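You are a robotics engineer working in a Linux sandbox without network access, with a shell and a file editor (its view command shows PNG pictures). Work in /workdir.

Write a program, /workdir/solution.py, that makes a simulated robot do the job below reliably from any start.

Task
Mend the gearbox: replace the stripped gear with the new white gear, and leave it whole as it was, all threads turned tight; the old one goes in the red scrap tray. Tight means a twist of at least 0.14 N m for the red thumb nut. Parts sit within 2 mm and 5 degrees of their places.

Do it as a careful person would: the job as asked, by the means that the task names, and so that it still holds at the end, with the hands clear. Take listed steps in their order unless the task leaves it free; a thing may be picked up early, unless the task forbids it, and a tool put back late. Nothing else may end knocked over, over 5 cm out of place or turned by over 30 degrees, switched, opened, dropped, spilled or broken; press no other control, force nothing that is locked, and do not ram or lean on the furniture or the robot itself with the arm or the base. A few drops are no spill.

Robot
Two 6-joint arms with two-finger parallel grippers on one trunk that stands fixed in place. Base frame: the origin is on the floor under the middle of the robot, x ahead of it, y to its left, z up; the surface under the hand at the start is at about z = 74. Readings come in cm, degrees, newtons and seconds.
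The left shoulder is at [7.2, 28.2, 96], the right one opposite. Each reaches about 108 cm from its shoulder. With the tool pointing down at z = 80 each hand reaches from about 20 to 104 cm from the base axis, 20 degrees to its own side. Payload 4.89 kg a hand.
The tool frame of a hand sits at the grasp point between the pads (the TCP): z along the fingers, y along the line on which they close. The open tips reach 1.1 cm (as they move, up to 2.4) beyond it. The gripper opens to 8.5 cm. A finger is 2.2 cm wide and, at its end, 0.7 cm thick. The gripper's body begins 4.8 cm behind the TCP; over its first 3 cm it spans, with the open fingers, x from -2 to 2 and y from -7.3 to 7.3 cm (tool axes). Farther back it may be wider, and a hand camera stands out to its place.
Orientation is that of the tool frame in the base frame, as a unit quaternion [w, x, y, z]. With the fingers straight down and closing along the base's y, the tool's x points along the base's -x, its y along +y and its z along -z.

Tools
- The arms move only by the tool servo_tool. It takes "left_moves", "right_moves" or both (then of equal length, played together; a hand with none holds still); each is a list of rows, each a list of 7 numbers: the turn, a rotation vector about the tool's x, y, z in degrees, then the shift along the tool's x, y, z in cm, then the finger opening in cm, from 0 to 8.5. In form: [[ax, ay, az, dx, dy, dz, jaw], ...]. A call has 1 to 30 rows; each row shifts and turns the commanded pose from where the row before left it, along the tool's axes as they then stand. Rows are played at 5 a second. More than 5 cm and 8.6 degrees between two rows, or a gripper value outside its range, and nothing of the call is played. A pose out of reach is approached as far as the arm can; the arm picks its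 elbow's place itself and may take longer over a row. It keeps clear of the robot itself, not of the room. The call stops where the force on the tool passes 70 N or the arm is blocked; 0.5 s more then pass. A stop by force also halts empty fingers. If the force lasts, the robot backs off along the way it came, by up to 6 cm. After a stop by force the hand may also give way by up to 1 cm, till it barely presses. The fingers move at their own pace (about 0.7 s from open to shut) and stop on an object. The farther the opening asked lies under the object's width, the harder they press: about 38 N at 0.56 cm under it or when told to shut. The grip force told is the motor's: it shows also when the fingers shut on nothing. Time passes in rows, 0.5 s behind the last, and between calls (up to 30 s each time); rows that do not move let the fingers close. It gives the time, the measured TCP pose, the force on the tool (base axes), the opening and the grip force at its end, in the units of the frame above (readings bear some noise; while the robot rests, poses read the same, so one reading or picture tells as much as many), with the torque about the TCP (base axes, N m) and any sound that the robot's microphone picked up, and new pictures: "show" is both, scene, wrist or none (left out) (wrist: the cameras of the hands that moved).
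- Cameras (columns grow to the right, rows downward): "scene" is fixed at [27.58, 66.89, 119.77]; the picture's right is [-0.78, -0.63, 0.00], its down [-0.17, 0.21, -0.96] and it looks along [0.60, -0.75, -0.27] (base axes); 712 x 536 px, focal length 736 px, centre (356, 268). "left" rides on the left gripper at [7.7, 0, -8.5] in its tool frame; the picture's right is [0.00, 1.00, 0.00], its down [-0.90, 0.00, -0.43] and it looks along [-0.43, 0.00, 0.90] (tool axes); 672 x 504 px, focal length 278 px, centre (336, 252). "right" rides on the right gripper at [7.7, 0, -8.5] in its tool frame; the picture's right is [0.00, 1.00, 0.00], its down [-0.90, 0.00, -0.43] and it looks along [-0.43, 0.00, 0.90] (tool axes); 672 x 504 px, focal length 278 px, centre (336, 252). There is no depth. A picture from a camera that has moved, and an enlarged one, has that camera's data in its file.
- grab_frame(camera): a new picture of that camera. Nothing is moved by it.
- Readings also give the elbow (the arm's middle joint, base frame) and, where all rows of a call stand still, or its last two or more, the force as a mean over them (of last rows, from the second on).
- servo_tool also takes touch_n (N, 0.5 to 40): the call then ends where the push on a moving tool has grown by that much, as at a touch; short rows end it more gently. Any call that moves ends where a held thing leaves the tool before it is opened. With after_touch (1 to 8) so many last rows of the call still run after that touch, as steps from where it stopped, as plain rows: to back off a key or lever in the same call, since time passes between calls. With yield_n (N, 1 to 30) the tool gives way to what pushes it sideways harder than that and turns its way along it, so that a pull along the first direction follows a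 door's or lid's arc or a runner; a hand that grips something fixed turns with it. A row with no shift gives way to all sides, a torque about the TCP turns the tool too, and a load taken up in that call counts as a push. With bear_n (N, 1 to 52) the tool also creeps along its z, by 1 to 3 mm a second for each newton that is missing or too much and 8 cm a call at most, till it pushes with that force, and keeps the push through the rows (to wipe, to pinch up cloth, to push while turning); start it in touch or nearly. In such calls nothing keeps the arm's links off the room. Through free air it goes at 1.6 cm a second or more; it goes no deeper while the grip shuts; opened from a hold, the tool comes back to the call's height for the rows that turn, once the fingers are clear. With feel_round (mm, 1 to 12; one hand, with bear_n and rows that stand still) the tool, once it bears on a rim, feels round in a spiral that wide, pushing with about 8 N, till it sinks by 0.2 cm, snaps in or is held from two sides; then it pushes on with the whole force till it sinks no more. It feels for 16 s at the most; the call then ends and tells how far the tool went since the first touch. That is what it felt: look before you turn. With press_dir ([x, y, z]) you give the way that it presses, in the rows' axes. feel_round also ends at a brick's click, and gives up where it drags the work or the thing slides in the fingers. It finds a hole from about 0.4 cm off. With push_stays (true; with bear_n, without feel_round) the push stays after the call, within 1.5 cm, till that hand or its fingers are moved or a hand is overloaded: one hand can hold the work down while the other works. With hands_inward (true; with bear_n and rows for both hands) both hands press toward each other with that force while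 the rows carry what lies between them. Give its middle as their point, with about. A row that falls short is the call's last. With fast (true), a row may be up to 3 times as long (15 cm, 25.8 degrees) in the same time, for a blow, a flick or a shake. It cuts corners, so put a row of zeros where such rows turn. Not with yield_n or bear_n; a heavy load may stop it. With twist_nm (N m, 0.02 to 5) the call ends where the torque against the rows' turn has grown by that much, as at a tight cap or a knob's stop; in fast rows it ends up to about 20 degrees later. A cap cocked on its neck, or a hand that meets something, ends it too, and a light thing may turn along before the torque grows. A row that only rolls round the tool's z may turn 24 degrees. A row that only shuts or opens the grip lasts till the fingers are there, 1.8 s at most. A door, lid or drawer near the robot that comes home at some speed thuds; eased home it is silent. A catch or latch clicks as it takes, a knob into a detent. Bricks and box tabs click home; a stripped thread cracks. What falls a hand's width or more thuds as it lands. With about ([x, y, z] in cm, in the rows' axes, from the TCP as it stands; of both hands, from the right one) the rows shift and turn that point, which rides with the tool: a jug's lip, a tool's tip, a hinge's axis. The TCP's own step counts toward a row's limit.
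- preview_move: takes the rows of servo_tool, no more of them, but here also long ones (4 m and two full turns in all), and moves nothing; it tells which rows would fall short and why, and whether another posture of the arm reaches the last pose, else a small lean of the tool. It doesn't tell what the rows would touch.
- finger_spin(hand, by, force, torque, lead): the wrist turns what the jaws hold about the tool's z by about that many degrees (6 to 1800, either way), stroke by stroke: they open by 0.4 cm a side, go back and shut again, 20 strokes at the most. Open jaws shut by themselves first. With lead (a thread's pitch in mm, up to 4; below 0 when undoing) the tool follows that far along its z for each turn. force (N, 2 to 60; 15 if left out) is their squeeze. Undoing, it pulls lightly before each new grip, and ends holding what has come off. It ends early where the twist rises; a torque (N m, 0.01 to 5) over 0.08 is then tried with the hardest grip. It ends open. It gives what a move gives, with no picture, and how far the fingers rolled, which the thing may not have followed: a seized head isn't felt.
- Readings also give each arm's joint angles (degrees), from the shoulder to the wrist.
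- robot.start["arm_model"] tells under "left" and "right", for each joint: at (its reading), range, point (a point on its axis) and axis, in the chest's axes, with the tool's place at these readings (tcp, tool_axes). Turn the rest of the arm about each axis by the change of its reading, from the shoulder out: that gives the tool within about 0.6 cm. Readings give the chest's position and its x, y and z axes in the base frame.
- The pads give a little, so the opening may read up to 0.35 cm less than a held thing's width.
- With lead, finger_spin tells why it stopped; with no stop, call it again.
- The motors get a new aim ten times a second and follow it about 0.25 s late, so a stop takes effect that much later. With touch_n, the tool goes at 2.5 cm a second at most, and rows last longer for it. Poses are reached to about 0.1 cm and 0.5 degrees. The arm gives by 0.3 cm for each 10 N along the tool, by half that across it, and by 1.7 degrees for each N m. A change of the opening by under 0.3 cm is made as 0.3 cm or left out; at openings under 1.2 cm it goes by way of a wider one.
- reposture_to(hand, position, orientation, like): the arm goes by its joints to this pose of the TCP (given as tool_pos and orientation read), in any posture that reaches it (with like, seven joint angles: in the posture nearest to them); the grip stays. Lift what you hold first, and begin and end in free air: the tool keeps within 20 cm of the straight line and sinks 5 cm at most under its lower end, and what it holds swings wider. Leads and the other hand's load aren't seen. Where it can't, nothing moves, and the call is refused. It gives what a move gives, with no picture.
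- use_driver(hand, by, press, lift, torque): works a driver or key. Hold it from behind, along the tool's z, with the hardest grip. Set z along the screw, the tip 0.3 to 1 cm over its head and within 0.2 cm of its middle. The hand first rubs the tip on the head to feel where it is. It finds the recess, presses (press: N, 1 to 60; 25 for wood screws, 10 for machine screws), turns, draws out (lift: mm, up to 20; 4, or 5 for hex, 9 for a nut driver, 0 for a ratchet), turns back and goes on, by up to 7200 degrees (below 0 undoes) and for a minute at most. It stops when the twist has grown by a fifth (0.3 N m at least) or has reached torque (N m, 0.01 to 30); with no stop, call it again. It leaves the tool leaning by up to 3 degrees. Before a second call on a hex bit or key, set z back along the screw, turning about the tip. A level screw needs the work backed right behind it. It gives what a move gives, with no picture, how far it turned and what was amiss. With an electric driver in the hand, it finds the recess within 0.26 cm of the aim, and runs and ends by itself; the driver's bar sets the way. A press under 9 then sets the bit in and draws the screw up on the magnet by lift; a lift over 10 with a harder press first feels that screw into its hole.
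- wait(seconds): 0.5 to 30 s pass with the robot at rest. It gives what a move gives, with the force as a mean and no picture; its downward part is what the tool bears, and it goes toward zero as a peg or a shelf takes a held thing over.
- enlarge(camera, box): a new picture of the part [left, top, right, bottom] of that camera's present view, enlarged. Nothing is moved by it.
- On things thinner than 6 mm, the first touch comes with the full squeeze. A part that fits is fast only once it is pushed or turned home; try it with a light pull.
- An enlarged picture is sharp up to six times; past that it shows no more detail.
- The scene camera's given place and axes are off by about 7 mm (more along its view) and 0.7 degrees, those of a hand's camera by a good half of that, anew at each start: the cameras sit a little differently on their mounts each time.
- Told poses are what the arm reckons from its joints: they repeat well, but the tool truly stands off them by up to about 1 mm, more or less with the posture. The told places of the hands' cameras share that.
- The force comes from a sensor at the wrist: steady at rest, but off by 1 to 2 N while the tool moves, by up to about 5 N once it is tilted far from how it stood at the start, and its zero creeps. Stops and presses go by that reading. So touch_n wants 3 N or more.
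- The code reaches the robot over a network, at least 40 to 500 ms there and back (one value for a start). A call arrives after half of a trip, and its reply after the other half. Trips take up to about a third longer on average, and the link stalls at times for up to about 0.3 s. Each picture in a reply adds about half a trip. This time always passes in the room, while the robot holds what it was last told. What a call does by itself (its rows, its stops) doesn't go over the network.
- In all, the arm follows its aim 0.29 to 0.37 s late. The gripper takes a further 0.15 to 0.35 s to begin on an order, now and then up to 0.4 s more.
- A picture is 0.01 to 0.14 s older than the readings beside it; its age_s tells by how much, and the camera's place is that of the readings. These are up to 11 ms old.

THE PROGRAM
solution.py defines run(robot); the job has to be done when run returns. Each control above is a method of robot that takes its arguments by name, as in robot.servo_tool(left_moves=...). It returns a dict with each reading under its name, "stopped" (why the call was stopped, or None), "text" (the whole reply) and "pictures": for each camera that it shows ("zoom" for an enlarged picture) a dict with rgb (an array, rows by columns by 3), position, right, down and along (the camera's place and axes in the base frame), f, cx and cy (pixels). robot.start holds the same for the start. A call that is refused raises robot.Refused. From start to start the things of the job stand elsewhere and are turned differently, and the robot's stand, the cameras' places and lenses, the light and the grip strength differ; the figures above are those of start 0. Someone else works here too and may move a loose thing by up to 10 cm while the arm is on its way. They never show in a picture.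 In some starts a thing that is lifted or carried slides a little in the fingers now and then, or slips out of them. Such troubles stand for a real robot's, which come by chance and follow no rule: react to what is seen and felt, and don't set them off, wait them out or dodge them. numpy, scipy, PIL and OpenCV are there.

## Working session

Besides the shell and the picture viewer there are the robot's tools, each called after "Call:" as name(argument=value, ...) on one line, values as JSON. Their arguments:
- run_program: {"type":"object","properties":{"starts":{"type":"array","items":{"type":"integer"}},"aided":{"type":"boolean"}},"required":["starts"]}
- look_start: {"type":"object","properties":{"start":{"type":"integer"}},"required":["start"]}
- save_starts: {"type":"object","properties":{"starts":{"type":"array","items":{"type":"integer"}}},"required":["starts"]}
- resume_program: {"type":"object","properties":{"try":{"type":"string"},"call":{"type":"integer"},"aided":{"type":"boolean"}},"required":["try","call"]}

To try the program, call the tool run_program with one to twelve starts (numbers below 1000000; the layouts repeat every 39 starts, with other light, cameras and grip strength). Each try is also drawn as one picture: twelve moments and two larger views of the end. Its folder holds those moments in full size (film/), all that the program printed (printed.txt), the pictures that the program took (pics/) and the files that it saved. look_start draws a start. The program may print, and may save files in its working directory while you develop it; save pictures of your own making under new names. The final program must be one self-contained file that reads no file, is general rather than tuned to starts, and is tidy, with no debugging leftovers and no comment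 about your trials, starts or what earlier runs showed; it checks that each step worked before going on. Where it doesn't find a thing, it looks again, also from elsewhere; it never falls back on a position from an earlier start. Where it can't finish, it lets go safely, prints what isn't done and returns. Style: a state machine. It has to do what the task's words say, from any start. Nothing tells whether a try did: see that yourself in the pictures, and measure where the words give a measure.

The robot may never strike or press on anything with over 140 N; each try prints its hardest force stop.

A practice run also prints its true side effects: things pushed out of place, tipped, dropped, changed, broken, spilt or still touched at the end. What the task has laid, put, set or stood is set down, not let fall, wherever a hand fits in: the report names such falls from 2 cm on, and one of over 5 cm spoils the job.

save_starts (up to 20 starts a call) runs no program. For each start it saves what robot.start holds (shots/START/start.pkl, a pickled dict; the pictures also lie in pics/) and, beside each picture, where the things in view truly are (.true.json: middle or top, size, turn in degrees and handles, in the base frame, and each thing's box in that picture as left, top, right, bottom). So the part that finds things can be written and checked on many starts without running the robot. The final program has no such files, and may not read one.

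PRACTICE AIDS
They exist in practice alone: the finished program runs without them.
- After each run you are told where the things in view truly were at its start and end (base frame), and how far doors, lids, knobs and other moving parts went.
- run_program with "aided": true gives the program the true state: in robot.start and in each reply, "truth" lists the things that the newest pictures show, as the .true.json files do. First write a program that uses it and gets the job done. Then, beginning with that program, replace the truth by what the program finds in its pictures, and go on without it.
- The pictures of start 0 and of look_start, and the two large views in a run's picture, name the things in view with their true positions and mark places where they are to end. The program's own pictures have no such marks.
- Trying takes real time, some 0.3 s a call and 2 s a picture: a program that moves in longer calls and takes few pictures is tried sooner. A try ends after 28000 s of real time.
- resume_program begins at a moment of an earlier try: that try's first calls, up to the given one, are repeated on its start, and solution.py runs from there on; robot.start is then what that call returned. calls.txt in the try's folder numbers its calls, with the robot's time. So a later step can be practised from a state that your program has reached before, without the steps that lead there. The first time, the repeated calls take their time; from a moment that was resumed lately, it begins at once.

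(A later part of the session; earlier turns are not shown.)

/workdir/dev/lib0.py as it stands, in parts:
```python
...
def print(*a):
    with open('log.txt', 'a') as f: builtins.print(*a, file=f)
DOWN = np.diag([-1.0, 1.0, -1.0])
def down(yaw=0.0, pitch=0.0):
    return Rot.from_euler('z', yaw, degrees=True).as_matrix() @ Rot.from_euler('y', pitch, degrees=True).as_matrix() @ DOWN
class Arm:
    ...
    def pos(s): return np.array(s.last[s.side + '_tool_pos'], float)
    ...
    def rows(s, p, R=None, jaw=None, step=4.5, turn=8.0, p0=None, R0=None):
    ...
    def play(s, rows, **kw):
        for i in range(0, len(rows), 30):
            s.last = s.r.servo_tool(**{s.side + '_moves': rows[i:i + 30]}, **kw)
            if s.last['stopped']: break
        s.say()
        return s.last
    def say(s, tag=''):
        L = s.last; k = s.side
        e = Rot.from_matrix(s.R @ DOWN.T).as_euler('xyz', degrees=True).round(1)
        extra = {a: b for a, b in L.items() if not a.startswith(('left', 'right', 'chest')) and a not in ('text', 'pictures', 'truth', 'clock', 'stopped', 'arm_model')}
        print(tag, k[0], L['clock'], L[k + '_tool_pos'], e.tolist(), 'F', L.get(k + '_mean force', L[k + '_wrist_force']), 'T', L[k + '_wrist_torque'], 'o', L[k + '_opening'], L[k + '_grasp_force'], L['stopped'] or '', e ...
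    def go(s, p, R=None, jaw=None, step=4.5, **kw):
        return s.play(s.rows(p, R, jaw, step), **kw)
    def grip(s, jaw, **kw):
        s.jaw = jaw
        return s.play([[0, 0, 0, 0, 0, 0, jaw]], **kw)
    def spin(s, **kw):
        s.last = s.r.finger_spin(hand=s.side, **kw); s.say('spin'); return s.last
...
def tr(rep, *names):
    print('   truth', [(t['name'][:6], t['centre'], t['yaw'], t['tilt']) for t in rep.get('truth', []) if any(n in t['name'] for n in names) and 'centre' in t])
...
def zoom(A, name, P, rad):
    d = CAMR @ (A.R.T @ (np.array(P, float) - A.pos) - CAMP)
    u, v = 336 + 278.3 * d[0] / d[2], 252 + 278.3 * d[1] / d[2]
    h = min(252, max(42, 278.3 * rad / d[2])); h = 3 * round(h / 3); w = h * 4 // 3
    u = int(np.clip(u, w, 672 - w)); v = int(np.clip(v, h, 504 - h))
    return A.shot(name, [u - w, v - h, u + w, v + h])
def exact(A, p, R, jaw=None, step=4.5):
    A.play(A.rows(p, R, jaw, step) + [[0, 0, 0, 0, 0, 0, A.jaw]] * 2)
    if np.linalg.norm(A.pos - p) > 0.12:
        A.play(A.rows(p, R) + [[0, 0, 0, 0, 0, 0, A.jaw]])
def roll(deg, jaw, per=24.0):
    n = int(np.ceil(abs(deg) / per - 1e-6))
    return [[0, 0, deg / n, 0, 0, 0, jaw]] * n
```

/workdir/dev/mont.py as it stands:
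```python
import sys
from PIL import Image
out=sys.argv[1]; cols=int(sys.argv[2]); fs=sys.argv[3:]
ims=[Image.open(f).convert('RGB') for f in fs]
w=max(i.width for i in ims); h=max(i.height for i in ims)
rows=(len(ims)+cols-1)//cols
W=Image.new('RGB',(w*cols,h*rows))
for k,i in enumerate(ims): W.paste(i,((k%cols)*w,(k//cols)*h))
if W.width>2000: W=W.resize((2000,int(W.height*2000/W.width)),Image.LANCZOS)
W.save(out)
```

View /workdir/pics/a.png

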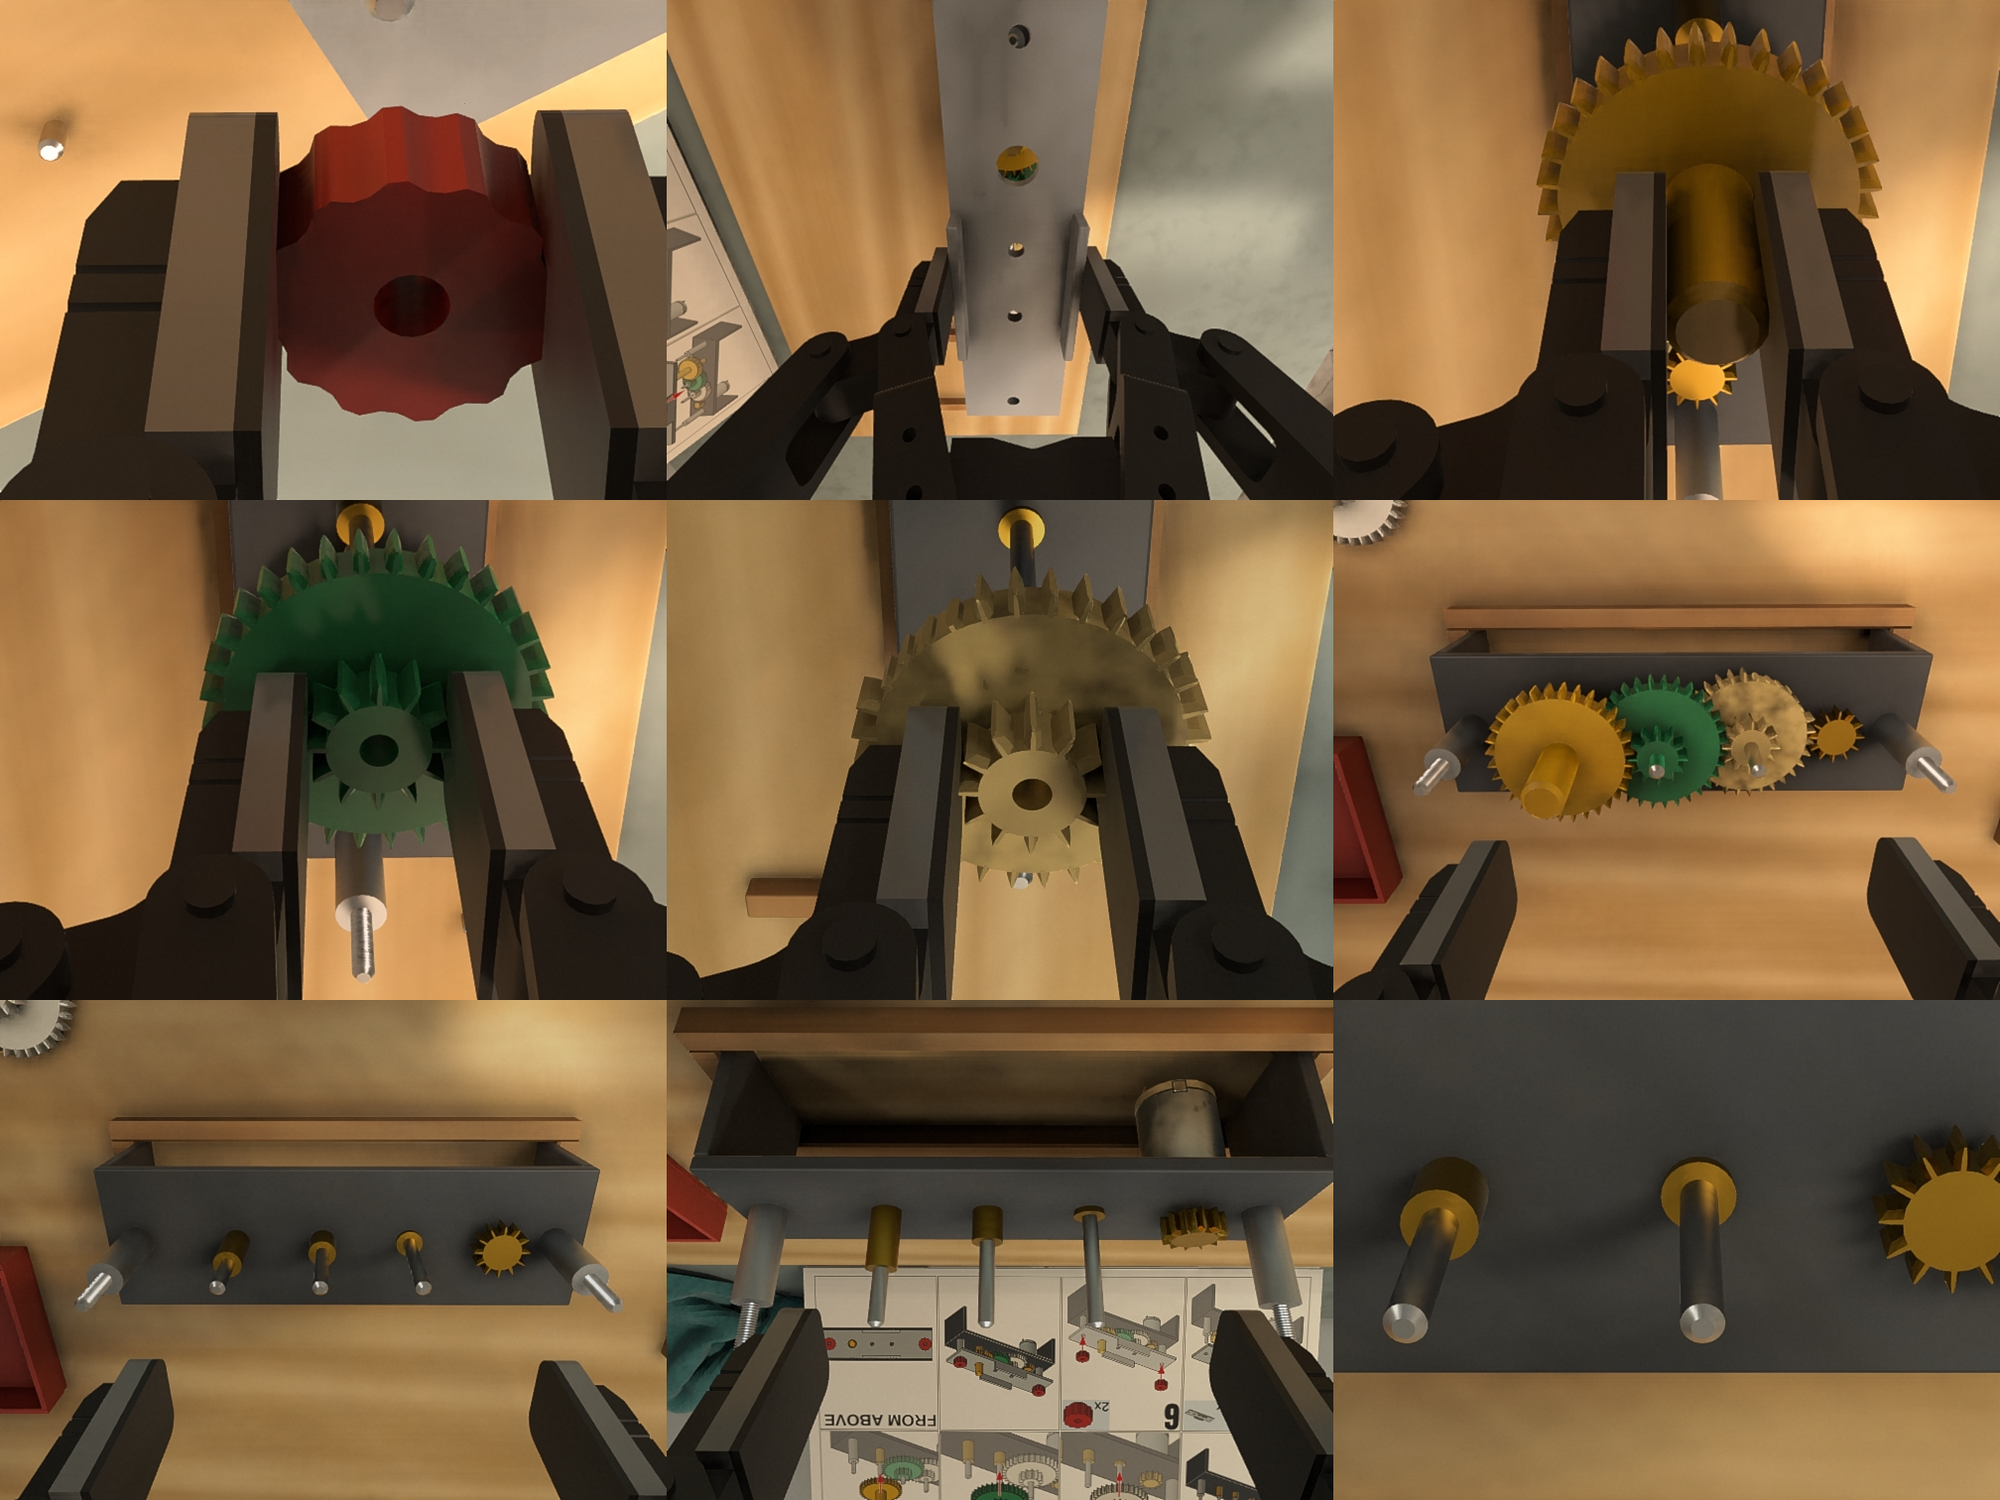

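```bash
cd /workdir; cat >> dev/lib0.py <<'E'
def still(j, n=2): return [[0,0,0,0,0,0,j]] * n
E
sed -i "s/L\['stopped'\] or ''/(L['stopped'] or '')[:200]/" dev/lib0.py
cat dev/lib0.py > solution.py; cat >> solution.py <<'E'
def pick(A, tag, xy, z, yaw, jaw, sq, rad):
    print('== pick', tag)
    A.go([xy[0], xy[1], 91], down(yaw), jaw=jaw)
    exact(A, [xy[0], xy[1], z + 3], down(yaw))
    A.go([xy[0], xy[1], z], down(yaw), step=0.5, touch_n=6)
    A.play(still(sq, 3)); A.jaw = sq
    A.go([xy[0], xy[1], 91])
    tr(zoom(A, tag + '_held3', A.pos - [0, 0, 2], rad), tag[:3])
def put(A, tag, xy, z, yaw, jaw, rad):
    print('== put', tag)
    exact(A, [xy[0], xy[1], 89.5], down(yaw))
    zoom(A, tag + '_above', A.pos - [0, 0, 3], rad + 2)
    for k in range(4):
        A.play(A.rows([xy[0], xy[1], z - 0.3], step=0.25), touch_n=3)
        tr(zoom(A, f'{tag}_on{k}', A.pos - [0, 0, 2], rad), tag[:3], 'bed')
        if A.pos[2] < z + 0.2: break
        A.play([[0,0,0,0,0,-0.2,A.jaw], [0,0,4.5,0,0,0,A.jaw]] + still(A.jaw))
    if tag[:3] == 'nut': return
    A.grip(jaw)
    A.go([xy[0], xy[1], 90], step=1)
    for y in (90, 0):
        exact(A, [xy[0], xy[1], 90], down(y), jaw=8.5)
        tr(zoom(A, f'{tag}_set{y}', [xy[0], xy[1], 82.5], rad + 1), tag[:3], 'bed')
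def run(robot):
    L, R = Arm(robot, 'left'), Arm(robot, 'right')
    X, Y = 80.5, 3.9
    pick(R, 'white', [71.6, -9.6], 78.55, 90, 3.2, 1.0, 3.5)
    put(R, 'white', [X, Y + 2.5], 83.85, 90, 3.2, 3.5)
    R.go([60, -30, 100], down(0)); L.last = R.last
    pick(L, 'green', [64.47, 7.83], 77.35, 90, 3.2, 1.0, 3.5)
    put(L, 'green', [X + 0.1, Y - 0.85], 84.75, 94, 3.2, 3.5)
    pick(L, 'yellow', [64.5, 16.83], 77.7, 90, 2.6, 0, 3.5)
    put(L, 'yellow', [X, Y - 4.2 + 0.1], 86.0, 97, 2.6, 3.5)
    pick(L, 'cover', [55.57, 17.9], 76.4, 90, 6.2, 3.5, 10)
    put(L, 'cover', [X, Y], 85.8, 90, 6.2, 10)
    for tag, y0, y in [('nutA', 31.8, Y + 8.1), ('nutB', 24.9, Y - 8.1)]:
        pick(L, tag, [64.55, y0], 76.7, 0, 3.2, 1.2, 2)
        put(L, tag, [X, y], 87.1, -150, 3.2, 2)
        for k in range(6):
            L.jaw = 1.2
            L.play(still(1.2, 1) + [[0,0,0,0,0,0.15 if k else 0.08,1.2]] + roll(300, 1.2) + still(1.2))
            L.jaw = 3.0
            L.play([[0,0,0,0,0,0,3.0], [0,0,0,0,0,-0.085,3.0]] + roll(-300, 3.0))
            if k in (0, 1, 5): tr(zoom(L, f'{tag}_s{k}', [X, y, 85.2], 2), 'nut')
        if tag == 'nutA':
            for k in range(3):
                r = L.spin(by=720, force=20, torque=0.2, lead=0.8)
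                tr(zoom(L, f'{tag}_t{k}', [X, y, 85.2], 2), 'nut', 'bed')
                if r['stopped']: break
            L.jaw = 1.2
            L.play(still(1.2, 3))
            for k in range(8):
                L.play(roll(2, 1.2, 1) + still(1.2))
            tr(zoom(L, f'{tag}_v', [X, y, 85.2], 2), 'nut', 'bed')
            L.grip(3.0); L.go(L.pos + [0, 0, 5], step=1)
E
```

```text
(no output)
```

Call:
resume_program(try="008_start0", call=202, aided=true)

```text
start 0: the program ran to its end; ended at 744 s after 168 calls; force stops 0; side effects: none; picture: runs/009_start0/film.png
truly, at the start (base frame, cm): gearbox cover middle [80.5, 3.9, 84.2], turned -90.0 degrees; white gear middle [71.6, -9.6, 76.0], turned -30.0 degrees; green gear middle [80.5, 3.0, 82.2], turned -90.0 degrees; yellow output gear middle [80.5, -0.3, 84.1], turned -90.0 degrees; red thumb nut middle [80.5, 12.0, 84.6], turned -90.0 degrees; red thumb nut middle [80.5, -4.2, 84.6], turned -90.0 degrees; stripped gear middle [80.5, 6.4, 81.3], turned -90.0 degrees; red scrap tray top [87.5, -17.5, 75.6], turned -90.0 degrees; gearbox bed middle [80.5, 3.9, 80.2], turned -90.0 degrees
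truly, at the end (base frame, cm): gearbox cover middle [80.5, 3.9, 84.2], turned -90.0 degrees; white gear middle [80.5, 6.3, 81.3], turned -34.0 degrees; green gear middle [80.5, 3.0, 82.2], turned -98.0 degrees; yellow output gear middle [80.5, -0.3, 84.1], turned -97.0 degrees; red thumb nut middle [80.5, 12.0, 84.7], turned 148.0 degrees; red thumb nut middle [80.5, -4.2, 84.7], turned 96.0 degrees; stripped gear middle [87.5, -17.4, 76.4], turned 180.0 degrees; red scrap tray top [87.5, -17.5, 75.6], turned -90.0 degrees; gearbox bed middle [80.5, 3.9, 80.2], turned -90.0 degrees; gearbox board middle [87.5, 4.0, 75.1], turned -90.0 degrees; red scrap tray middle [87.5, -17.5, 76.3], turned -90.0 degrees; red shop rag middle [79.7, -46.4, 75.9], its own corners [[77.0, -46.1, 74.1], [72.8, -42.6, 77.1], [73.8, -48.9, 77.4], [89.9, -54.3, 74.1]], 26% lying open; leaflet middle [115.9, 8.3, 87.3], turned -90.0 degrees; teal club t-shirt middle [117.4, -26.3, 77.2], its own corners (two of the hem, then the upper outer ends) [[117.0, -18.4, 74.1], [117.8, -25.6, 74.1], [107.6, -31.2, 74.1], [125.1, -20.8, 74.1]], the middle of its top edge [115.2, -34.7, 74.5], 20% lying open
```

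```bash
cd /workdir; d=$(ls -d runs/009*); echo $d; sed 's/stopped in row \([0-9]*\) ([a-z]* hand): the force on the tool changed.*/TOUCH \1/' $d/log.txt | awk '/== pick/{p=0} /== put/{p=1} p' | grep -v ' o 8\.' | cut -c1-250 | head -70
```

```text
runs/009_start0
== put white
 r 439.4 [80.5, 6.42, 89.49] [-0.2, 0.0, 90.1] F [0.1, 1.04, 0.97] T [-0.09, 0.01, 0.01] o 2.03 34.8  
 r 444.9 [80.56, 6.34, 84.53] [-0.2, -0.0, 89.9] F [-0.1, 0.5, 0.5] T [-0.1, -0.04, -0.09] o 2.03 35.1 TOUCH 23
   truth [('white ', [80.5, 6.4, 82.0], -30.0, 0), ('gearbo', [80.5, 3.9, 80.2], -90.0, 0)]
 r 446.8 [80.52, 6.41, 84.77] [0.1, -0.2, 85.7] F [0.17, -0.01, 0.24] T [-0.09, -0.06, 0.01] o 2.03 34.9  
 r 448.6 [80.52, 6.4, 83.86] [0.1, -0.2, 85.7] F [0.0, 1.1, 1.8] T [-0.16, -0.03, 0.0] o 2.03 35.4 TOUCH 5
   truth [('white ', [80.5, 6.4, 81.4], -34.0, 1), ('gearbo', [80.5, 3.9, 80.2], -90.0, 0)]
 r 450.3 [80.52, 6.39, 83.86] [0.2, -0.3, 85.7] F [-0.05, 1.08, 0.83] T [-0.14, -0.05, 0.0] o 3.24 0.1  
 r 452.5 [80.45, 6.44, 90.03] [0.1, -0.2, 85.7] F [0.1, 1.2, 0.5] T [-0.17, 0.03, 0.0] o 3.24 0.1  
   truth [('white ', [80.5, 6.4, 81.3], -34.0, 0), ('gearbo', [80.5, 3.9, 80.2], -90.0, 0)]
   truth [('white ', [80.5, 6.4, 81.3], -34.0, 0), ('gearbo', [80.5, 3.9, 80.2], -90.0, 0)]
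== put green
 l 474.5 [80.65, 3.07, 89.41] [0.2, -0.0, 93.7] F [0.32, -0.84, 0.08] T [0.02, -0.07, 0.0] o 2.03 34.0  
 l 477.6 [80.59, 3.06, 87.25] [0.3, -0.0, 93.7] F [-0.6, -0.5, 0.4] T [0.08, 0.04, 0.0] o 2.03 34.6 TOUCH 11
   truth [('green ', [80.6, 3.0, 84.8], -86.0, 0), ('gearbo', [80.5, 3.9, 80.2], -90.0, 0)]
 l 479.4 [80.61, 3.07, 87.49] [0.2, 0.0, 89.6] F [0.22, -0.38, -0.29] T [0.03, 0.07, 0.0] o 2.03 33.9  
 l 480.7 [80.58, 3.05, 87.22] [0.3, 0.0, 89.6] F [-0.5, -0.4, 0.3] T [0.08, 0.05, -0.01] o 2.03 34.2 TOUCH 3
   truth [('green ', [80.6, 3.0, 84.7], -90.0, 0), ('gearbo', [80.5, 3.9, 80.2], -90.0, 0)]
 l 482.5 [80.58, 3.06, 87.45] [0.2, 0.1, 85.2] F [0.16, -0.59, -0.69] T [0.12, 0.04, -0.02] o 2.03 34.0  
 l 483.8 [80.55, 3.05, 87.25] [0.2, 0.1, 85.2] F [-0.2, 0.0, -0.2] T [0.01, 0.06, -0.02] o 2.03 34.4 TOUCH 3
   truth [('green ', [80.6, 3.0, 84.7], -95.0, 0), ('gearbo', [80.5, 3.9, 80.2], -90.0, 0)]
 l 485.6 [80.56, 3.04, 87.48] [0.2, 0.1, 80.5] F [0.2, -0.5, -0.83] T [0.06, 0.04, -0.01] o 2.03 34.3  
 l 488.5 [80.55, 3.04, 85.39] [0.2, 0.1, 80.5] F [0.1, -0.2, -0.3] T [0.0, 0.08, -0.02] o 2.03 34.2 TOUCH 11
   truth [('green ', [80.5, 3.0, 82.9], -99.0, 0), ('gearbo', [80.5, 3.9, 80.2], -90.0, 0)]
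 l 490.4 [80.56, 3.05, 85.58] [0.3, 0.0, 75.9] F [-0.72, 0.17, -0.29] T [0.03, 0.0, 0.0] o 2.03 34.2  
 l 491.9 [80.56, 3.05, 85.58] [0.3, 0.0, 75.9] F [-0.13, -0.17, -0.26] T [0.04, 0.05, 0.0] o 3.24 0.0  
 l 493.7 [80.6, 3.03, 89.98] [0.3, 0.0, 75.9] F [0.2, -0.5, -1.1] T [0.06, 0.03, -0.02] o 3.24 0.0  
   truth [('green ', [80.5, 3.0, 82.2], -97.0, 0), ('gearbo', [80.5, 3.9, 80.2], -90.0, 0)]
   truth [('green ', [80.5, 3.0, 82.2], -97.0, 0), ('gearbo', [80.5, 3.9, 80.2], -90.0, 0)]
== put yellow
 l 512.2 [80.49, -0.28, 89.56] [0.1, 0.2, 97.2] F [0.43, -0.4, -0.29] T [0.0, 0.03, 0.0] o 1.36 38.1  
 l 515.2 [80.52, -0.23, 87.64] [0.1, 0.2, 97.2] F [0.1, -0.7, 0.2] T [-0.02, 0.06, -0.01] o 1.36 37.9 TOUCH 11
   truth [('yellow', [80.5, -0.2, 85.7], -84.0, 1), ('gearbo', [80.5, 3.9, 80.2], -90.0, 0)]
 l 517.1 [80.56, -0.22, 87.83] [-0.1, 0.1, 92.4] F [0.33, -0.35, -0.72] T [0.05, 0.04, 0.01] o 1.36 38.0  
 l 518.5 [80.5, -0.24, 87.64] [0.0, 0.2, 92.4] F [0.2, -1.0, -0.2] T [0.01, 0.1, 0.0] o 1.36 38.5 TOUCH 4
   truth [('yellow', [80.5, -0.2, 85.7], -89.0, 1), ('gearbo', [80.5, 3.9, 80.2], -90.0, 0)]
 l 520.4 [80.6, -0.17, 87.83] [-0.1, 0.2, 88.1] F [0.14, -0.16, -0.68] T [-0.04, 0.0, -0.01] o 1.36 38.0  
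 l 521.6 [80.56, -0.22, 87.69] [-0.0, 0.2, 88.1] F [0.0, -0.3, -0.2] T [-0.05, 0.08, -0.02] o 1.36 38.3 TOUCH 3
   truth [('yellow', [80.6, -0.2, 85.8], -93.0, 1), ('gearbo', [80.5, 3.9, 80.2], -90.0, 0)]
 l 523.5 [80.5, -0.17, 87.93] [-0.1, 0.2, 83.5] F [0.17, -0.18, -0.62] T [0.03, 0.02, -0.02] o 1.36 37.8  
 l 524.8 [80.51, -0.27, 87.59] [-0.1, 0.2, 83.7] F [0.2, -2.3, -1.1] T [-0.02, 0.08, 0.0] o 1.36 38.0 TOUCH 4
   truth [('yellow', [80.5, -0.3, 85.7], -98.0, 1), ('gearbo', [80.5, 3.9, 80.2], -90.0, 0)]
 l 526.6 [80.52, -0.23, 87.86] [-0.1, 0.1, 79.1] F [0.23, -0.45, -0.52] T [0.06, 0.07, -0.01] o 1.36 38.0  
 l 528.0 [80.52, -0.23, 87.86] [-0.1, 0.1, 79.1] F [0.21, -0.56, -0.49] T [0.07, 0.0, -0.02] o 2.65 0.1  
 l 529.4 [80.47, -0.12, 90.04] [-0.1, 0.2, 79.1] F [0.4, -0.3, -0.6] T [0.04, 0.04, -0.02] o 2.65 0.0  
   truth [('yellow', [80.5, -0.3, 84.1], -97.0, 0), ('gearbo', [80.5, 3.9, 80.2], -90.0, 0)]
   truth [('yellow', [80.5, -0.3, 84.1], -97.0, 0), ('gearbo', [80.5, 3.9, 80.2], -90.0, 0)]
== put cover
 l 549.7 [80.4, 3.8, 89.43] [-0.2, -0.0, 89.7] F [0.58, -0.43, -0.33] T [-0.02, -0.01, -0.01] o 4.8 37.7  
 l 550.8 [80.64, 3.87, 89.51] [0.2, 0.3, 90.2] F [0.0, -0.2, -1.1] T [0.01, 0.01, -0.02] o 4.8 37.2  
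 l 555.3 [80.43, 3.86, 85.83] [0.2, 0.1, 90.2] F [1.0, -0.5, 1.1] T [0.14, 0.09, -0.03] o 4.8 37.7 TOUCH 17
   truth [('gearbo', [80.5, 3.9, 84.2], -90.0, 1), ('gearbo', [80.5, 3.9, 80.2], -90.0, 0)]
 l 557.0 [80.43, 3.87, 85.84] [0.2, 0.2, 90.2] F [0.65, -0.31, 0.27] T [0.01, 0.1, 0.0] o 6.2 0.1  
 l 558.8 [80.5, 3.89, 89.99] [0.2, 0.2, 90.2] F [0.3, -0.1, -0.5] T [0.01, 0.06, -0.03] o 6.2 0.1  
   truth [('gearbo', [80.4, 3.9, 84.2], -90.0, 0), ('gearbo', [80.5, 3.9, 80.2], -90.0, 0)]
   truth [('gearbo', [80.4, 3.9, 84.2], -90.0, 0), ('gearbo', [80.5, 3.9, 80.2], -90.0, 0)]
== put nutA
 l 579.3 [80.47, 12.05, 89.72] [0.4, 0.1, -149.7] F [0.19, 0.08, -0.35] T [-0.05, 0.04, 0.0] o 2.07 30.4  
 l 580.5 [80.53, 11.93, 89.54] [-0.2, 0.1, -150.3] F [-0.1, 0.0, -0.4] T [-0.01, 0.01, 0.0] o 2.07 29.4  
 l 583.3 [80.57, 12.04, 87.68] [-0.2, 0.1, -150.3] F [1.2, 0.0, -1.0] T [0.03, 0.01, -0.02] o 2.07 29.4 TOUCH 10
   truth [('red th', [80.5, 12.0, 85.7], -148.0, 1), ('red th', [64.5, 24.9, 74.7], -4.0, 0), ('gearbo', [80.5, 3.9, 80.2], -90.0, 0)]
 l 585.2 [80.49, 12.08, 87.99] [-0.1, 0.1, -154.5] F [0.25, -0.22, -0.44] T [0.01, 0.03, -0.02] o 2.07 29.8  
 l 586.5 [80.5, 12.05, 87.71] [-0.1, 0.1, -154.5] F [1.4, -0.4, -0.9] T [0.03, 0.01, -0.01] o 2.07 30.0 TOUCH 3
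   truth [('red th', [80.4, 12.0, 85.7], -152.0, 1), ('red th', [64.5, 24.9, 74.7], -4.0, 0), ('gearbo', [80.5, 3.9, 80.2], -90.0, 0)]
 l 588.3 [80.47, 12.04, 87.97] [-0.1, 0.0, -159.1] F [0.3, -0.17, -0.75] T [0.02, 0.05, 0.0] o 2.07 29.8  
 l 589.6 [80.55, 12.03, 87.68] [-0.1, 0.0, -159.1] F [1.8, -0.4, -0.9] T [0.04, 0.08, -0.01] o 2.07 29.8 TOUCH 4
   truth [('red th', [80.4, 12.0, 85.7], -157.0, 1), ('red th', [64.5, 24.9, 74.7], -4.0, 0), ('gearbo', [80.5, 3.9, 80.2], -90.0, 0)]
 l 591.5 [80.5, 11.97, 87.94] [-0.1, 0.0, -164.0] F [0.38, 0.06, -0.84] T [-0.04, 0.04, -0.03] o 2.07 29.9  
 l 592.8 [80.54, 11.99, 87.73] [-0.1, 0.1, -163.9] F [1.7, 0.3, 0.3] T [-0.03, 0.07, 0.0] o 2.07 30.0 TOUCH 3
   truth [('red th', [80.4, 12.0, 85.7], -161.0, 1), ('red th', [64.5, 24.9, 74.7], -4.0, 0), ('gearbo', [80.5, 3.9, 80.2], -90.0, 0)]
```

```bash
cd /workdir; d=$(ls -d runs/009*); grep -m1 'force on the tool changed' $d/log.txt | cut -c100-;  sed 's/stopped in row \([0-9]*\) ([a-z]* hand): the force on the tool changed.*/TOUCH \1/' $d/log.txt | awk '/== put nutA/{p=1} p' | sed -n '12,80p' | grep -v ' o 3\.[0-9]* 0\.[0-9]  $' | grep -v ' o 2\.9' | cut -c1-330; cd $d; python3 ../../dev/mont.py ../../pics/a.png 3 green_on0.png yellow_on0.png nutA_t0.png
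```

```text
5.1 stopped in row 23 (right hand): the force on the tool changed by as much as was asked; the commanded pose now lies on the row's line, as far along as the tool got {'stopped in row 23 (right hand)': "the force on the tool changed by as much as was asked; the commanded pose now lies on the row's line, as far along as the tool got"}
 l 591.5 [80.5, 11.97, 87.94] [-0.1, 0.0, -164.0] F [0.38, 0.06, -0.84] T [-0.04, 0.04, -0.03] o 2.07 29.9  
 l 592.8 [80.54, 11.99, 87.73] [-0.1, 0.1, -163.9] F [1.7, 0.3, 0.3] T [-0.03, 0.07, 0.0] o 2.07 30.0 TOUCH 3
   truth [('red th', [80.4, 12.0, 85.7], -161.0, 1), ('red th', [64.5, 24.9, 74.7], -4.0, 0), ('gearbo', [80.5, 3.9, 80.2], -90.0, 0)]
 l 594.6 [80.5, 12.0, 87.97] [-0.1, 0.0, -168.3] F [0.21, -0.2, -0.63] T [0.03, 0.01, -0.02] o 2.07 29.9  
 l 596.0 [80.47, 12.0, 87.89] [-0.1, -0.0, 172.4] F [0.1, -0.3, -0.4] T [0.03, 0.02, -0.01] o 2.07 29.7  
   truth [('red th', [80.5, 12.0, 85.1], -173.0, 0), ('red th', [64.5, 24.9, 74.7], -4.0, 0)]
 l 605.2 [80.47, 11.96, 88.1] [-0.2, -0.0, 172.3] F [-0.95, 0.46, 6.0] T [0.0, 0.1, -0.02] o 1.21 0.0  
   truth [('red th', [80.5, 12.0, 85.0], -110.0, 0), ('red th', [64.5, 24.9, 74.7], -4.0, 0)]
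 l 614.9 [80.53, 11.96, 88.06] [0.0, 0.0, 172.3] F [-0.2, -0.13, 5.67] T [0.02, 0.03, -0.02] o 1.17 0.1  
 l 624.5 [80.49, 11.98, 87.98] [-0.1, -0.0, 172.3] F [-0.77, 0.18, 5.53] T [-0.05, 0.1, -0.02] o 1.17 0.1  
 l 633.5 [80.49, 11.97, 87.9] [-0.1, 0.2, 172.3] F [-0.3, 0.47, 5.69] T [-0.03, 0.11, 0.0] o 1.17 0.1  
 l 642.9 [80.51, 11.99, 87.86] [-0.0, 0.1, 172.4] F [-0.33, -0.01, 5.99] T [0.05, 0.07, 0.0] o 1.17 0.2  
   truth [('red th', [80.5, 12.0, 84.7], 155.0, 0), ('red th', [64.5, 24.9, 74.7], -4.0, 0)]
spin l 650.7 [80.5, 11.98, 87.81] [0.2, -0.1, 112.2] F [0.07, -0.04, 0.66] T [-0.03, 0.05, -0.02] o 0.0 30.2 the jaws are shut, and hold nothing {'fingers rolled': 0.0, 'strokes': 0}
   truth [('red th', [80.5, 12.0, 84.7], 155.0, 0), ('red th', [64.5, 24.9, 74.7], -4.0, 0), ('gearbo', [80.5, 3.9, 80.2], -90.0, 0)]
 l 652.7 [80.5, 11.97, 87.85] [0.2, -0.1, 112.2] F [0.0, -0.22, 0.48] T [-0.03, 0.06, -0.03] o 1.21 0.2  
 l 654.3 [80.45, 11.97, 87.85] [0.1, -0.1, 110.4] F [0.96, 0.78, 2.15] T [-0.02, 0.03, -0.02] o 1.21 0.9  
 l 655.9 [80.44, 11.99, 87.84] [0.1, -0.1, 108.6] F [0.3, 0.49, 2.08] T [0.05, 0.02, 0.0] o 1.21 0.7  
 l 657.5 [80.43, 12.0, 87.84] [-0.1, -0.1, 106.6] F [0.61, 0.5, 1.86] T [0.05, 0.06, 0.01] o 1.21 0.3  
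 l 659.0 [80.43, 12.02, 87.84] [0.0, 0.0, 104.2] F [0.51, 0.33, 2.61] T [0.06, 0.04, -0.02] o 1.21 0.2  
 l 660.6 [80.42, 12.03, 87.84] [-0.2, 0.0, 102.3] F [0.59, 0.58, 2.34] T [0.01, 0.08, 0.0] o 1.21 0.1  
 l 662.2 [80.45, 12.0, 87.84] [-0.1, -0.1, 100.6] F [-0.58, 1.34, 2.76] T [0.13, 0.06, -0.01] o 1.21 0.2  
 l 663.8 [80.46, 12.01, 87.85] [0.2, 0.1, 98.3] F [0.29, 0.59, 2.66] T [0.02, -0.02, 0.0] o 1.21 0.3  
 l 665.4 [80.46, 12.01, 87.84] [0.1, 0.1, 96.5] F [0.33, 0.74, 2.63] T [-0.02, 0.03, 0.02] o 1.21 0.1  
   truth [('red th', [80.5, 12.0, 84.7], 148.0, 0), ('red th', [64.5, 24.9, 74.7], -4.0, 0), ('gearbo', [80.5, 3.9, 80.2], -90.0, 0)]
== pick nutB
 l 678.6 [64.5, 24.87, 76.74] [0.0, 0.3, 0.3] F [0.58, -0.06, 0.16] T [-0.01, 0.11, -0.01] o 2.07 37.6  
 l 680.2 [64.46, 24.95, 90.96] [0.0, 0.3, 0.3] F [0.0, 0.1, -0.6] T [-0.04, 0.0, -0.02] o 2.07 37.3  
   truth [('red th', [80.5, 12.0, 84.7], 148.0, 0), ('red th', [64.5, 25.0, 88.9], -4.0, 0)]
== put nutB
 l 685.5 [80.38, -4.25, 89.63] [0.3, 0.2, -150.2] F [0.3, 0.05, -0.35] T [-0.08, 0.0, 0.0] o 2.07 37.4  
 l 686.7 [80.49, -4.17, 89.52] [-0.2, 0.1, -150.2] F [0.2, 0.1, -0.3] T [-0.03, 0.04, -0.01] o 2.07 37.9  
 l 689.5 [80.55, -4.2, 87.72] [-0.2, 0.1, -150.2] F [-0.2, -0.2, -0.8] T [-0.01, 0.01, -0.02] o 2.07 37.7 TOUCH 10
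   truth [('red th', [80.5, 12.0, 84.7], 148.0, 0), ('red th', [80.6, -4.2, 85.7], -154.0, 1), ('gearbo', [80.5, 3.9, 80.2], -90.0, 0)]
 l 691.4 [80.57, -4.18, 87.94] [-0.2, 0.1, -154.3] F [0.2, -0.06, -0.59] T [0.01, 0.02, -0.01] o 2.07 37.5  
 l 693.2 [80.52, -4.22, 87.15] [-0.1, 0.1, -154.3] F [-0.5, 0.2, 0.0] T [-0.07, 0.05, 0.0] o 2.07 38.4 TOUCH 5
   truth [('red th', [80.6, 12.0, 84.8], 148.0, 0), ('red th', [80.5, -4.2, 85.1], -158.0, 0), ('gearbo', [80.5, 3.9, 80.2], -90.0, 0)]
 l 695.3 [80.48, -4.24, 87.12] [-0.1, -0.1, 161.7] F [1.1, 1.8, 1.8] T [-0.13, 0.03, 0.01] o 2.07 37.7  
   truth [('red th', [80.5, 12.0, 84.7], 148.0, 0), ('red th', [80.5, -4.2, 85.1], 157.0, 0)]
 l 704.5 [80.52, -4.29, 87.02] [-0.4, 0.1, 161.5] F [1.91, 1.42, 1.59] T [-0.1, -0.05, -0.01] o 2.03 29.3  
   truth [('red th', [80.5, 12.0, 84.7], 148.0, 0), ('red th', [80.5, -4.2, 85.0], -141.0, 0)]
 l 713.8 [80.5, -4.28, 87.03] [-0.5, -0.1, 161.5] F [1.13, 0.83, 1.8] T [-0.09, 0.05, 0.01] o 1.95 37.9  
 l 722.5 [80.49, -4.28, 86.96] [-0.2, -0.0, 161.5] F [0.58, 0.61, 2.18] T [-0.04, 0.07, -0.01] o 2.07 38.4  
 l 731.2 [80.51, -4.29, 86.86] [-0.4, 0.1, 161.6] F [2.54, 1.39, 1.9] T [-0.1, 0.0, -0.03] o 2.03 29.7  
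 l 740.0 [80.49, -4.28, 86.81] [-0.1, 0.2, 161.5] F [2.33, 1.34, 1.94] T [-0.03, 0.0, 0.01] o 1.91 37.9  
   truth [('red th', [80.5, 12.0, 84.7], 148.0, 0), ('red th', [80.5, -4.2, 84.7], 96.0, 0)]
```

View /workdir/pics/a.png

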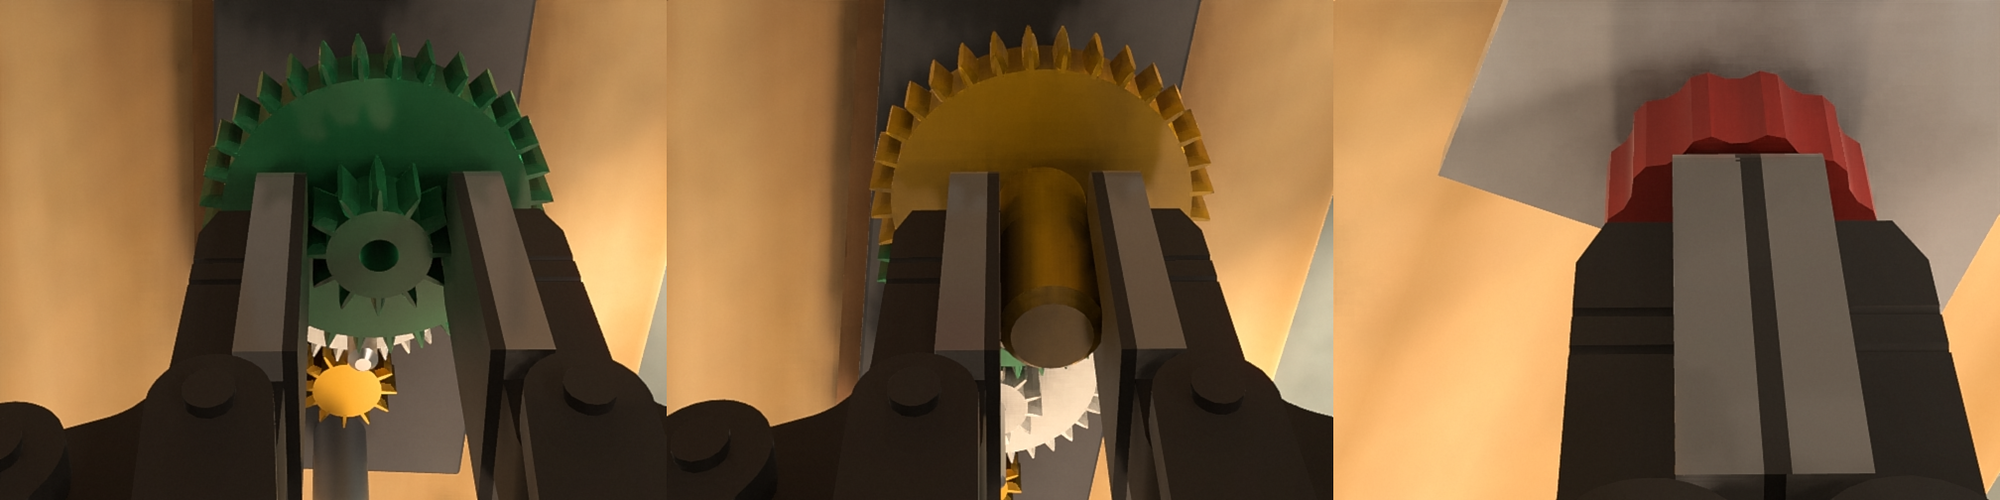

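```bash
cd /workdir; sed -i "s/if not a.startswith(('left', 'right', 'chest'))/if not a.startswith(('left', 'right', 'chest', 'stopped'))/" dev/lib0.py
cat dev/lib0.py > solution.py; cat >> solution.py <<'E'
def probe(L, step, n, P):
    out = []
    for k in range(n):
        L.last = r = L.r.servo_tool(left_moves=roll(step, 1.2, 1) + still(1.2))
        e = Rot.from_matrix(L.R @ DOWN.T).as_euler('xyz', degrees=True)
        out.append((round(float(e[2]), 1), r['left_wrist_torque'][2]))
        ex = {a: b for a, b in r.items() if not a.startswith(('left', 'right', 'chest')) and a not in ('text', 'pictures', 'truth', 'clock') and b}
        if ex: out.append(ex)
    print('probe', step, out)
    tr(zoom(L, 'z', P, 2), 'nut', 'bed')
def run(robot):
    L, R = Arm(robot, 'left'), Arm(robot, 'right')
    g = [t for t in robot.start['truth'] if t['name'] == 'gearbox cover'][0]['centre']
    X, Y = g[0], g[1]
    P = [X, Y + 8.1, 85]
    exact(L, [X, Y + 8.1, 90], down(-60), jaw=3.2)
    exact(L, [X, Y + 8.1, 86.6], down(-60), step=1.5)
    L.jaw = 1.2
    L.play(still(1.2))
    probe(L, -0.7, 6, P)
    L.play(roll(-150, 1.2) + still(3.0, 1) + roll(90, 3.0)); L.jaw = 3.0
    r = L.spin(by=720, force=20, torque=0.2, lead=0.8)
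    tr(zoom(L, 'z', P, 2), 'nut', 'bed')
    L.jaw = 1.2
    L.play(still(1.2))
    probe(L, -0.7, 6, P)
    L.play(roll(-60, 1.2))
    for per, tw in [(3, 0.1), (1, 0.2)]:
        L.play(roll(90, 1.2, 3), twist_nm=tw) if per == 3 else L.play(roll(30, 1.2, 1), twist_nm=tw)
        tr(zoom(L, 'z', P, 2), 'nut', 'bed')
    probe(L, 1.5, 16, P)
    probe(L, 5, 8, P)
    L.grip(3.0); L.go(L.pos + [0, 0, 5], step=1)
E
```

```text
(no output)
```

Call:
run_program(starts=[9], aided=true)

```text
start 9: the program ran to its end; ended at 118 s after 54 calls; force stops 0; side effects: none; picture: runs/010_start9/film.png
truly, at the start (base frame, cm): gearbox cover middle [75.5, 3.9, 84.2], turned -90.0 degrees; white gear middle [64.8, -18.0, 75.6], turned -164.0 degrees; green gear middle [75.5, 3.0, 82.2], turned -90.0 degrees; yellow output gear middle [75.5, -0.3, 84.1], turned -90.0 degrees; red thumb nut middle [75.5, 12.0, 84.6], turned -90.0 degrees; red thumb nut middle [75.5, -4.2, 84.6], turned -90.0 degrees; stripped gear middle [75.5, 6.4, 81.3], turned -90.0 degrees; red scrap tray top [82.5, -17.5, 75.6], turned -90.0 degrees; gearbox bed middle [75.5, 3.9, 80.2], turned -90.0 degrees; red scrap tray middle [82.5, -17.5, 76.3], turned -90.0 degrees
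truly, at the end (base frame, cm): gearbox cover middle [75.5, 3.9, 84.2], turned -90.0 degrees; white gear middle [64.8, -18.0, 75.6], turned -164.0 degrees; green gear middle [75.5, 3.0, 82.2], turned -90.0 degrees; yellow output gear middle [75.5, -0.3, 84.1], turned -90.0 degrees; red thumb nut middle [75.5, 12.0, 84.6], turned -147.0 degrees; red thumb nut middle [75.5, -4.2, 84.6], turned -90.0 degrees; stripped gear middle [75.5, 6.4, 81.3], turned -90.0 degrees; red scrap tray top [82.5, -17.5, 75.6], turned -90.0 degrees; gearbox bed middle [75.5, 3.9, 80.2], turned -90.0 degrees; gearbox board middle [82.5, 4.0, 75.1], turned -90.0 degrees; red scrap tray middle [82.5, -17.5, 76.3], turned -90.0 degrees; leaflet middle [111.0, 8.9, 87.3], turned -91.0 degrees
```

```bash
cd /workdir; cat runs/010*/log.txt | cut -c1-400
```

```text
 l 2.7 [75.45, 11.99, 90.01] [-0.2, 0.0, -59.7] F [0.3, -0.18, -0.23] T [-0.03, 0.01, 0.02] o 3.24 0.0  
 l 4.5 [75.54, 12.02, 86.6] [0.4, 0.1, -60.3] F [0.09, -0.01, -0.01] T [-0.02, 0.0, 0.01] o 3.24 0.1  
 l 6.7 [75.5, 11.99, 86.6] [0.4, 0.1, -60.4] F [-0.64, -0.21, 0.21] T [0.14, -0.06, -0.05] o 2.0 43.9  
probe -0.7 [(-59.7, -0.02), (-59.0, -0.06), (-58.3, -0.06), (-57.5, -0.03), (-57.0, -0.03), (-55.9, -0.02)]
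   truth [('red th', [75.5, 12.0, 84.6], -84.0, 0), ('red th', [75.5, -4.2, 84.6], -90.0, 0), ('gearbo', [75.5, 3.9, 80.2], -90.0, 0)]
 l 19.0 [75.52, 11.98, 86.63] [-0.1, -0.2, 3.8] F [-0.1, 0.0, -0.2] T [0.02, -0.01, 0.0] o 3.04 0.1  
spin l 43.9 [75.5, 11.99, 86.47] [0.1, -0.1, 4.8] F [0.01, 0.18, -0.12] T [-0.03, 0.03, -0.01] o 2.92 0.0 the twist at the wrist rose to the torque asked for {'fingers rolled': 172.0, 'strokes': 4}
   truth [('red th', [75.5, 12.0, 84.6], -108.0, 0), ('red th', [75.5, -4.2, 84.6], -90.0, 0), ('gearbo', [75.5, 3.9, 80.2], -90.0, 0)]
 l 46.8 [75.5, 11.99, 86.47] [0.1, -0.1, 4.8] F [0.12, 0.24, 0.09] T [0.11, 0.08, -0.03] o 1.92 43.6  
probe -0.7 [(5.3, -0.1), (6.2, -0.11), (6.7, -0.06), (7.6, -0.05), (8.0, -0.09), (8.9, -0.06)]
   truth [('red th', [75.5, 12.0, 84.6], -104.0, 0), ('red th', [75.5, -4.2, 84.6], -90.0, 0), ('gearbo', [75.5, 3.9, 80.2], -90.0, 0)]
 l 56.9 [75.5, 11.99, 86.46] [-0.1, -0.1, 69.0] F [0.4, -0.4, -0.2] T [-0.06, 0.06, 0.01] o 1.92 43.3  
 l 61.7 [75.5, 12.0, 86.45] [-0.0, -0.2, 21.7] F [0.1, 1.1, -0.3] T [0.05, 0.04, -0.11] o 1.92 43.4 stopped in row 17 (left hand): the torque grew by the amount asked; the commanded pose is now the measured one 
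   truth [('red th', [75.5, 12.0, 84.6], -91.0, 0), ('red th', [75.5, -4.2, 84.6], -90.0, 0), ('gearbo', [75.5, 3.9, 80.2], -90.0, 0)]
 l 68.6 [75.53, 12.0, 86.44] [0.1, -0.1, 9.1] F [0.1, -0.6, -0.1] T [0.13, 0.02, -0.05] o 1.92 43.8 stopped in row 14 (left hand): the torque grew by the amount asked; the commanded pose is now the measured one 
   truth [('red th', [75.5, 12.0, 84.6], -103.0, 0), ('red th', [75.5, -4.2, 84.6], -90.0, 0), ('gearbo', [75.5, 3.9, 80.2], -90.0, 0)]
probe 1.5 [(7.7, 0.07), (6.3, 0.07), (4.9, 0.13), (3.3, 0.04), (1.9, 0.15), (0.5, 0.08), (-0.9, 0.14), (-2.4, 0.2), (-3.9, 0.18), (-5.5, 0.22), (-6.9, 0.17), (-8.7, 0.08), (-10.0, 0.21), (-11.5, 0.19), (-12.7, 0.23), (-14.4, 0.19)]
   truth [('red th', [75.5, 12.0, 84.6], -124.0, 0), ('red th', [75.5, -4.2, 84.6], -90.0, 0), ('gearbo', [75.5, 3.9, 80.2], -90.0, 0)]
probe 5 [(-19.5, 0.25), (-24.3, 0.33), (-29.0, 0.25), (-34.1, 0.34), (-39.4, 0.38), (-44.4, 0.33), (-49.2, 0.29), (-54.4, 0.29)]
   truth [('red th', [75.5, 12.0, 84.6], -147.0, 0), ('red th', [75.5, -4.2, 84.6], -90.0, 0), ('gearbo', [75.5, 3.9, 80.2], -90.0, 0)]
 l 116.1 [75.55, 11.97, 86.44] [0.2, 0.2, -55.0] F [0.19, 0.24, -0.76] T [-0.06, 0.04, -0.03] o 3.04 0.1  
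 l 117.9 [75.5, 11.99, 91.44] [0.2, 0.2, -55.0] F [0.2, 0.1, -0.6] T [-0.04, 0.06, -0.02] o 3.04 0.1  
```

```bash
cd /workdir; cat > dev/cal0.py <<'E'
import pickle, numpy as np, cv2, sys
from scipy.optimize import least_squares
from scipy.spatial.transform import Rotation as Rot
from scipy import ndimage as ndi
np.set_printoptions(precision=3, suppress=True, linewidth=150)
def tip(pic):
    im=cv2.GaussianBlur(pic['rgb'].astype(np.float32),(0,0),1)
    red=(im[...,0]-im[...,1])/(im[...,0]+10)>0.45
    l,n=ndi.label(ndi.binary_fill_holes(red))
    sz=ndi.sum(l>0,l,range(1,n+1)); c=np.array(ndi.center_of_mass(l>0,l,range(1,n+1)))
    k=np.argmax(sz/(1+(np.hypot(c[:,0]-252,c[:,1]-336)/100)**4))+1
    m=ndi.binary_erosion(l==k,iterations=25)
    g=im[...,1]*m; t=(np.percentile(g[m],99.5)+30)/2
    l2,n2=ndi.label(g>max(t,70)); 
    if n2==0: return None
    s=ndi.sum(l2>0,l2,range(1,n2+1)); b=(l2==np.argmax(s)+1)
    cs,_=cv2.findContours(b.astype(np.uint8),cv2.RETR_EXTERNAL,cv2.CHAIN_APPROX_NONE)
    return cv2.fitEllipse(cs[0])
obs=[]
for k in range(10):
    for j,t in enumerate('ab'):
        d=pickle.load(open(f'runs/005_start0/cL{k}_{t}.pkl','rb'))
        try: e=tip(d['pic'])
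        except Exception: e=None
        if e: obs.append((k,j,d['pic'],np.array(e[0])+0.5,e[1]))
def proj(pic,c,P):
    A=np.array([pic['right'],pic['down'],pic['along']]).T
    q=(P-pic['position']-A@c[:3])@(A@Rot.from_rotvec(c[3:6]).as_matrix())
    r2=(q[0]**2+q[1]**2)/q[2]**2
    return q[:2]/q[2]*pic['f']*(1+c[6]+c[7]*r2)+[pic['cx'],pic['cy']], q[2]
for free in (0,1):
    def res(x):
        c=np.r_[x[:6],x[12:14]*free]; out=[]
        for k,j,p,uv,_ in obs:
            u,z=proj(p,c,x[6+3*j:9+3*j]); out+=list((u-uv)*z/p['f'])
        return np.array(out)
    s=least_squares(res,np.r_[np.zeros(6),80.5,12,85.2,80.5,-4.2,85.2,0,0],loss='cauchy',f_scale=0.02)
    print(s.x[:3],np.degrees(s.x[3:6]),s.x[6:],np.median(abs(s.fun)))
    print((s.fun.reshape(-1,2).T*100).round(1))
E
python3 dev/cal0.py
```

```text
[-0.55   0.042 -0.073] [-0.17   0.01   0.517] [80.417 12.06  85.201 80.392 -4.152 85.199  0.     0.   ] 0.005945007868670097
[[-0.1  2.3  0.4 -0.2 -0.3 -0.1  2.7  0.7 -0.7 -1.7  1.  -0.5 -0.2 -0.8  0.1 -0.6  0.5 -0.3 -0.7  1.6]
 [ 1.   0.6 -0.2 -0.5  0.1  0.3 -1.2 -0.7  0.5  0.6  0.4  0.8  1.1  0.5 -0.8  0.  -0.3 -1.1 -0.9 -0.7]]
[-0.549  0.047 -0.035] [-0.15   0.01   0.516] [80.416 12.069 85.198 80.392 -4.158 85.198 -0.003 -0.002] 0.005852120232476152
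[[-0.1  2.2  0.4 -0.3 -0.3 -0.   2.5  0.6 -0.8 -1.8  1.1 -0.6 -0.1 -0.8  0.1 -0.7  0.2  0.1 -0.7  1.5]
 [ 1.   0.7 -0.2 -0.8  0.2  0.2 -1.1 -0.6  0.6  0.7  0.4  0.8  1.   0.3 -0.9  0.1 -0.2 -1.  -0.6 -0.5]]
```

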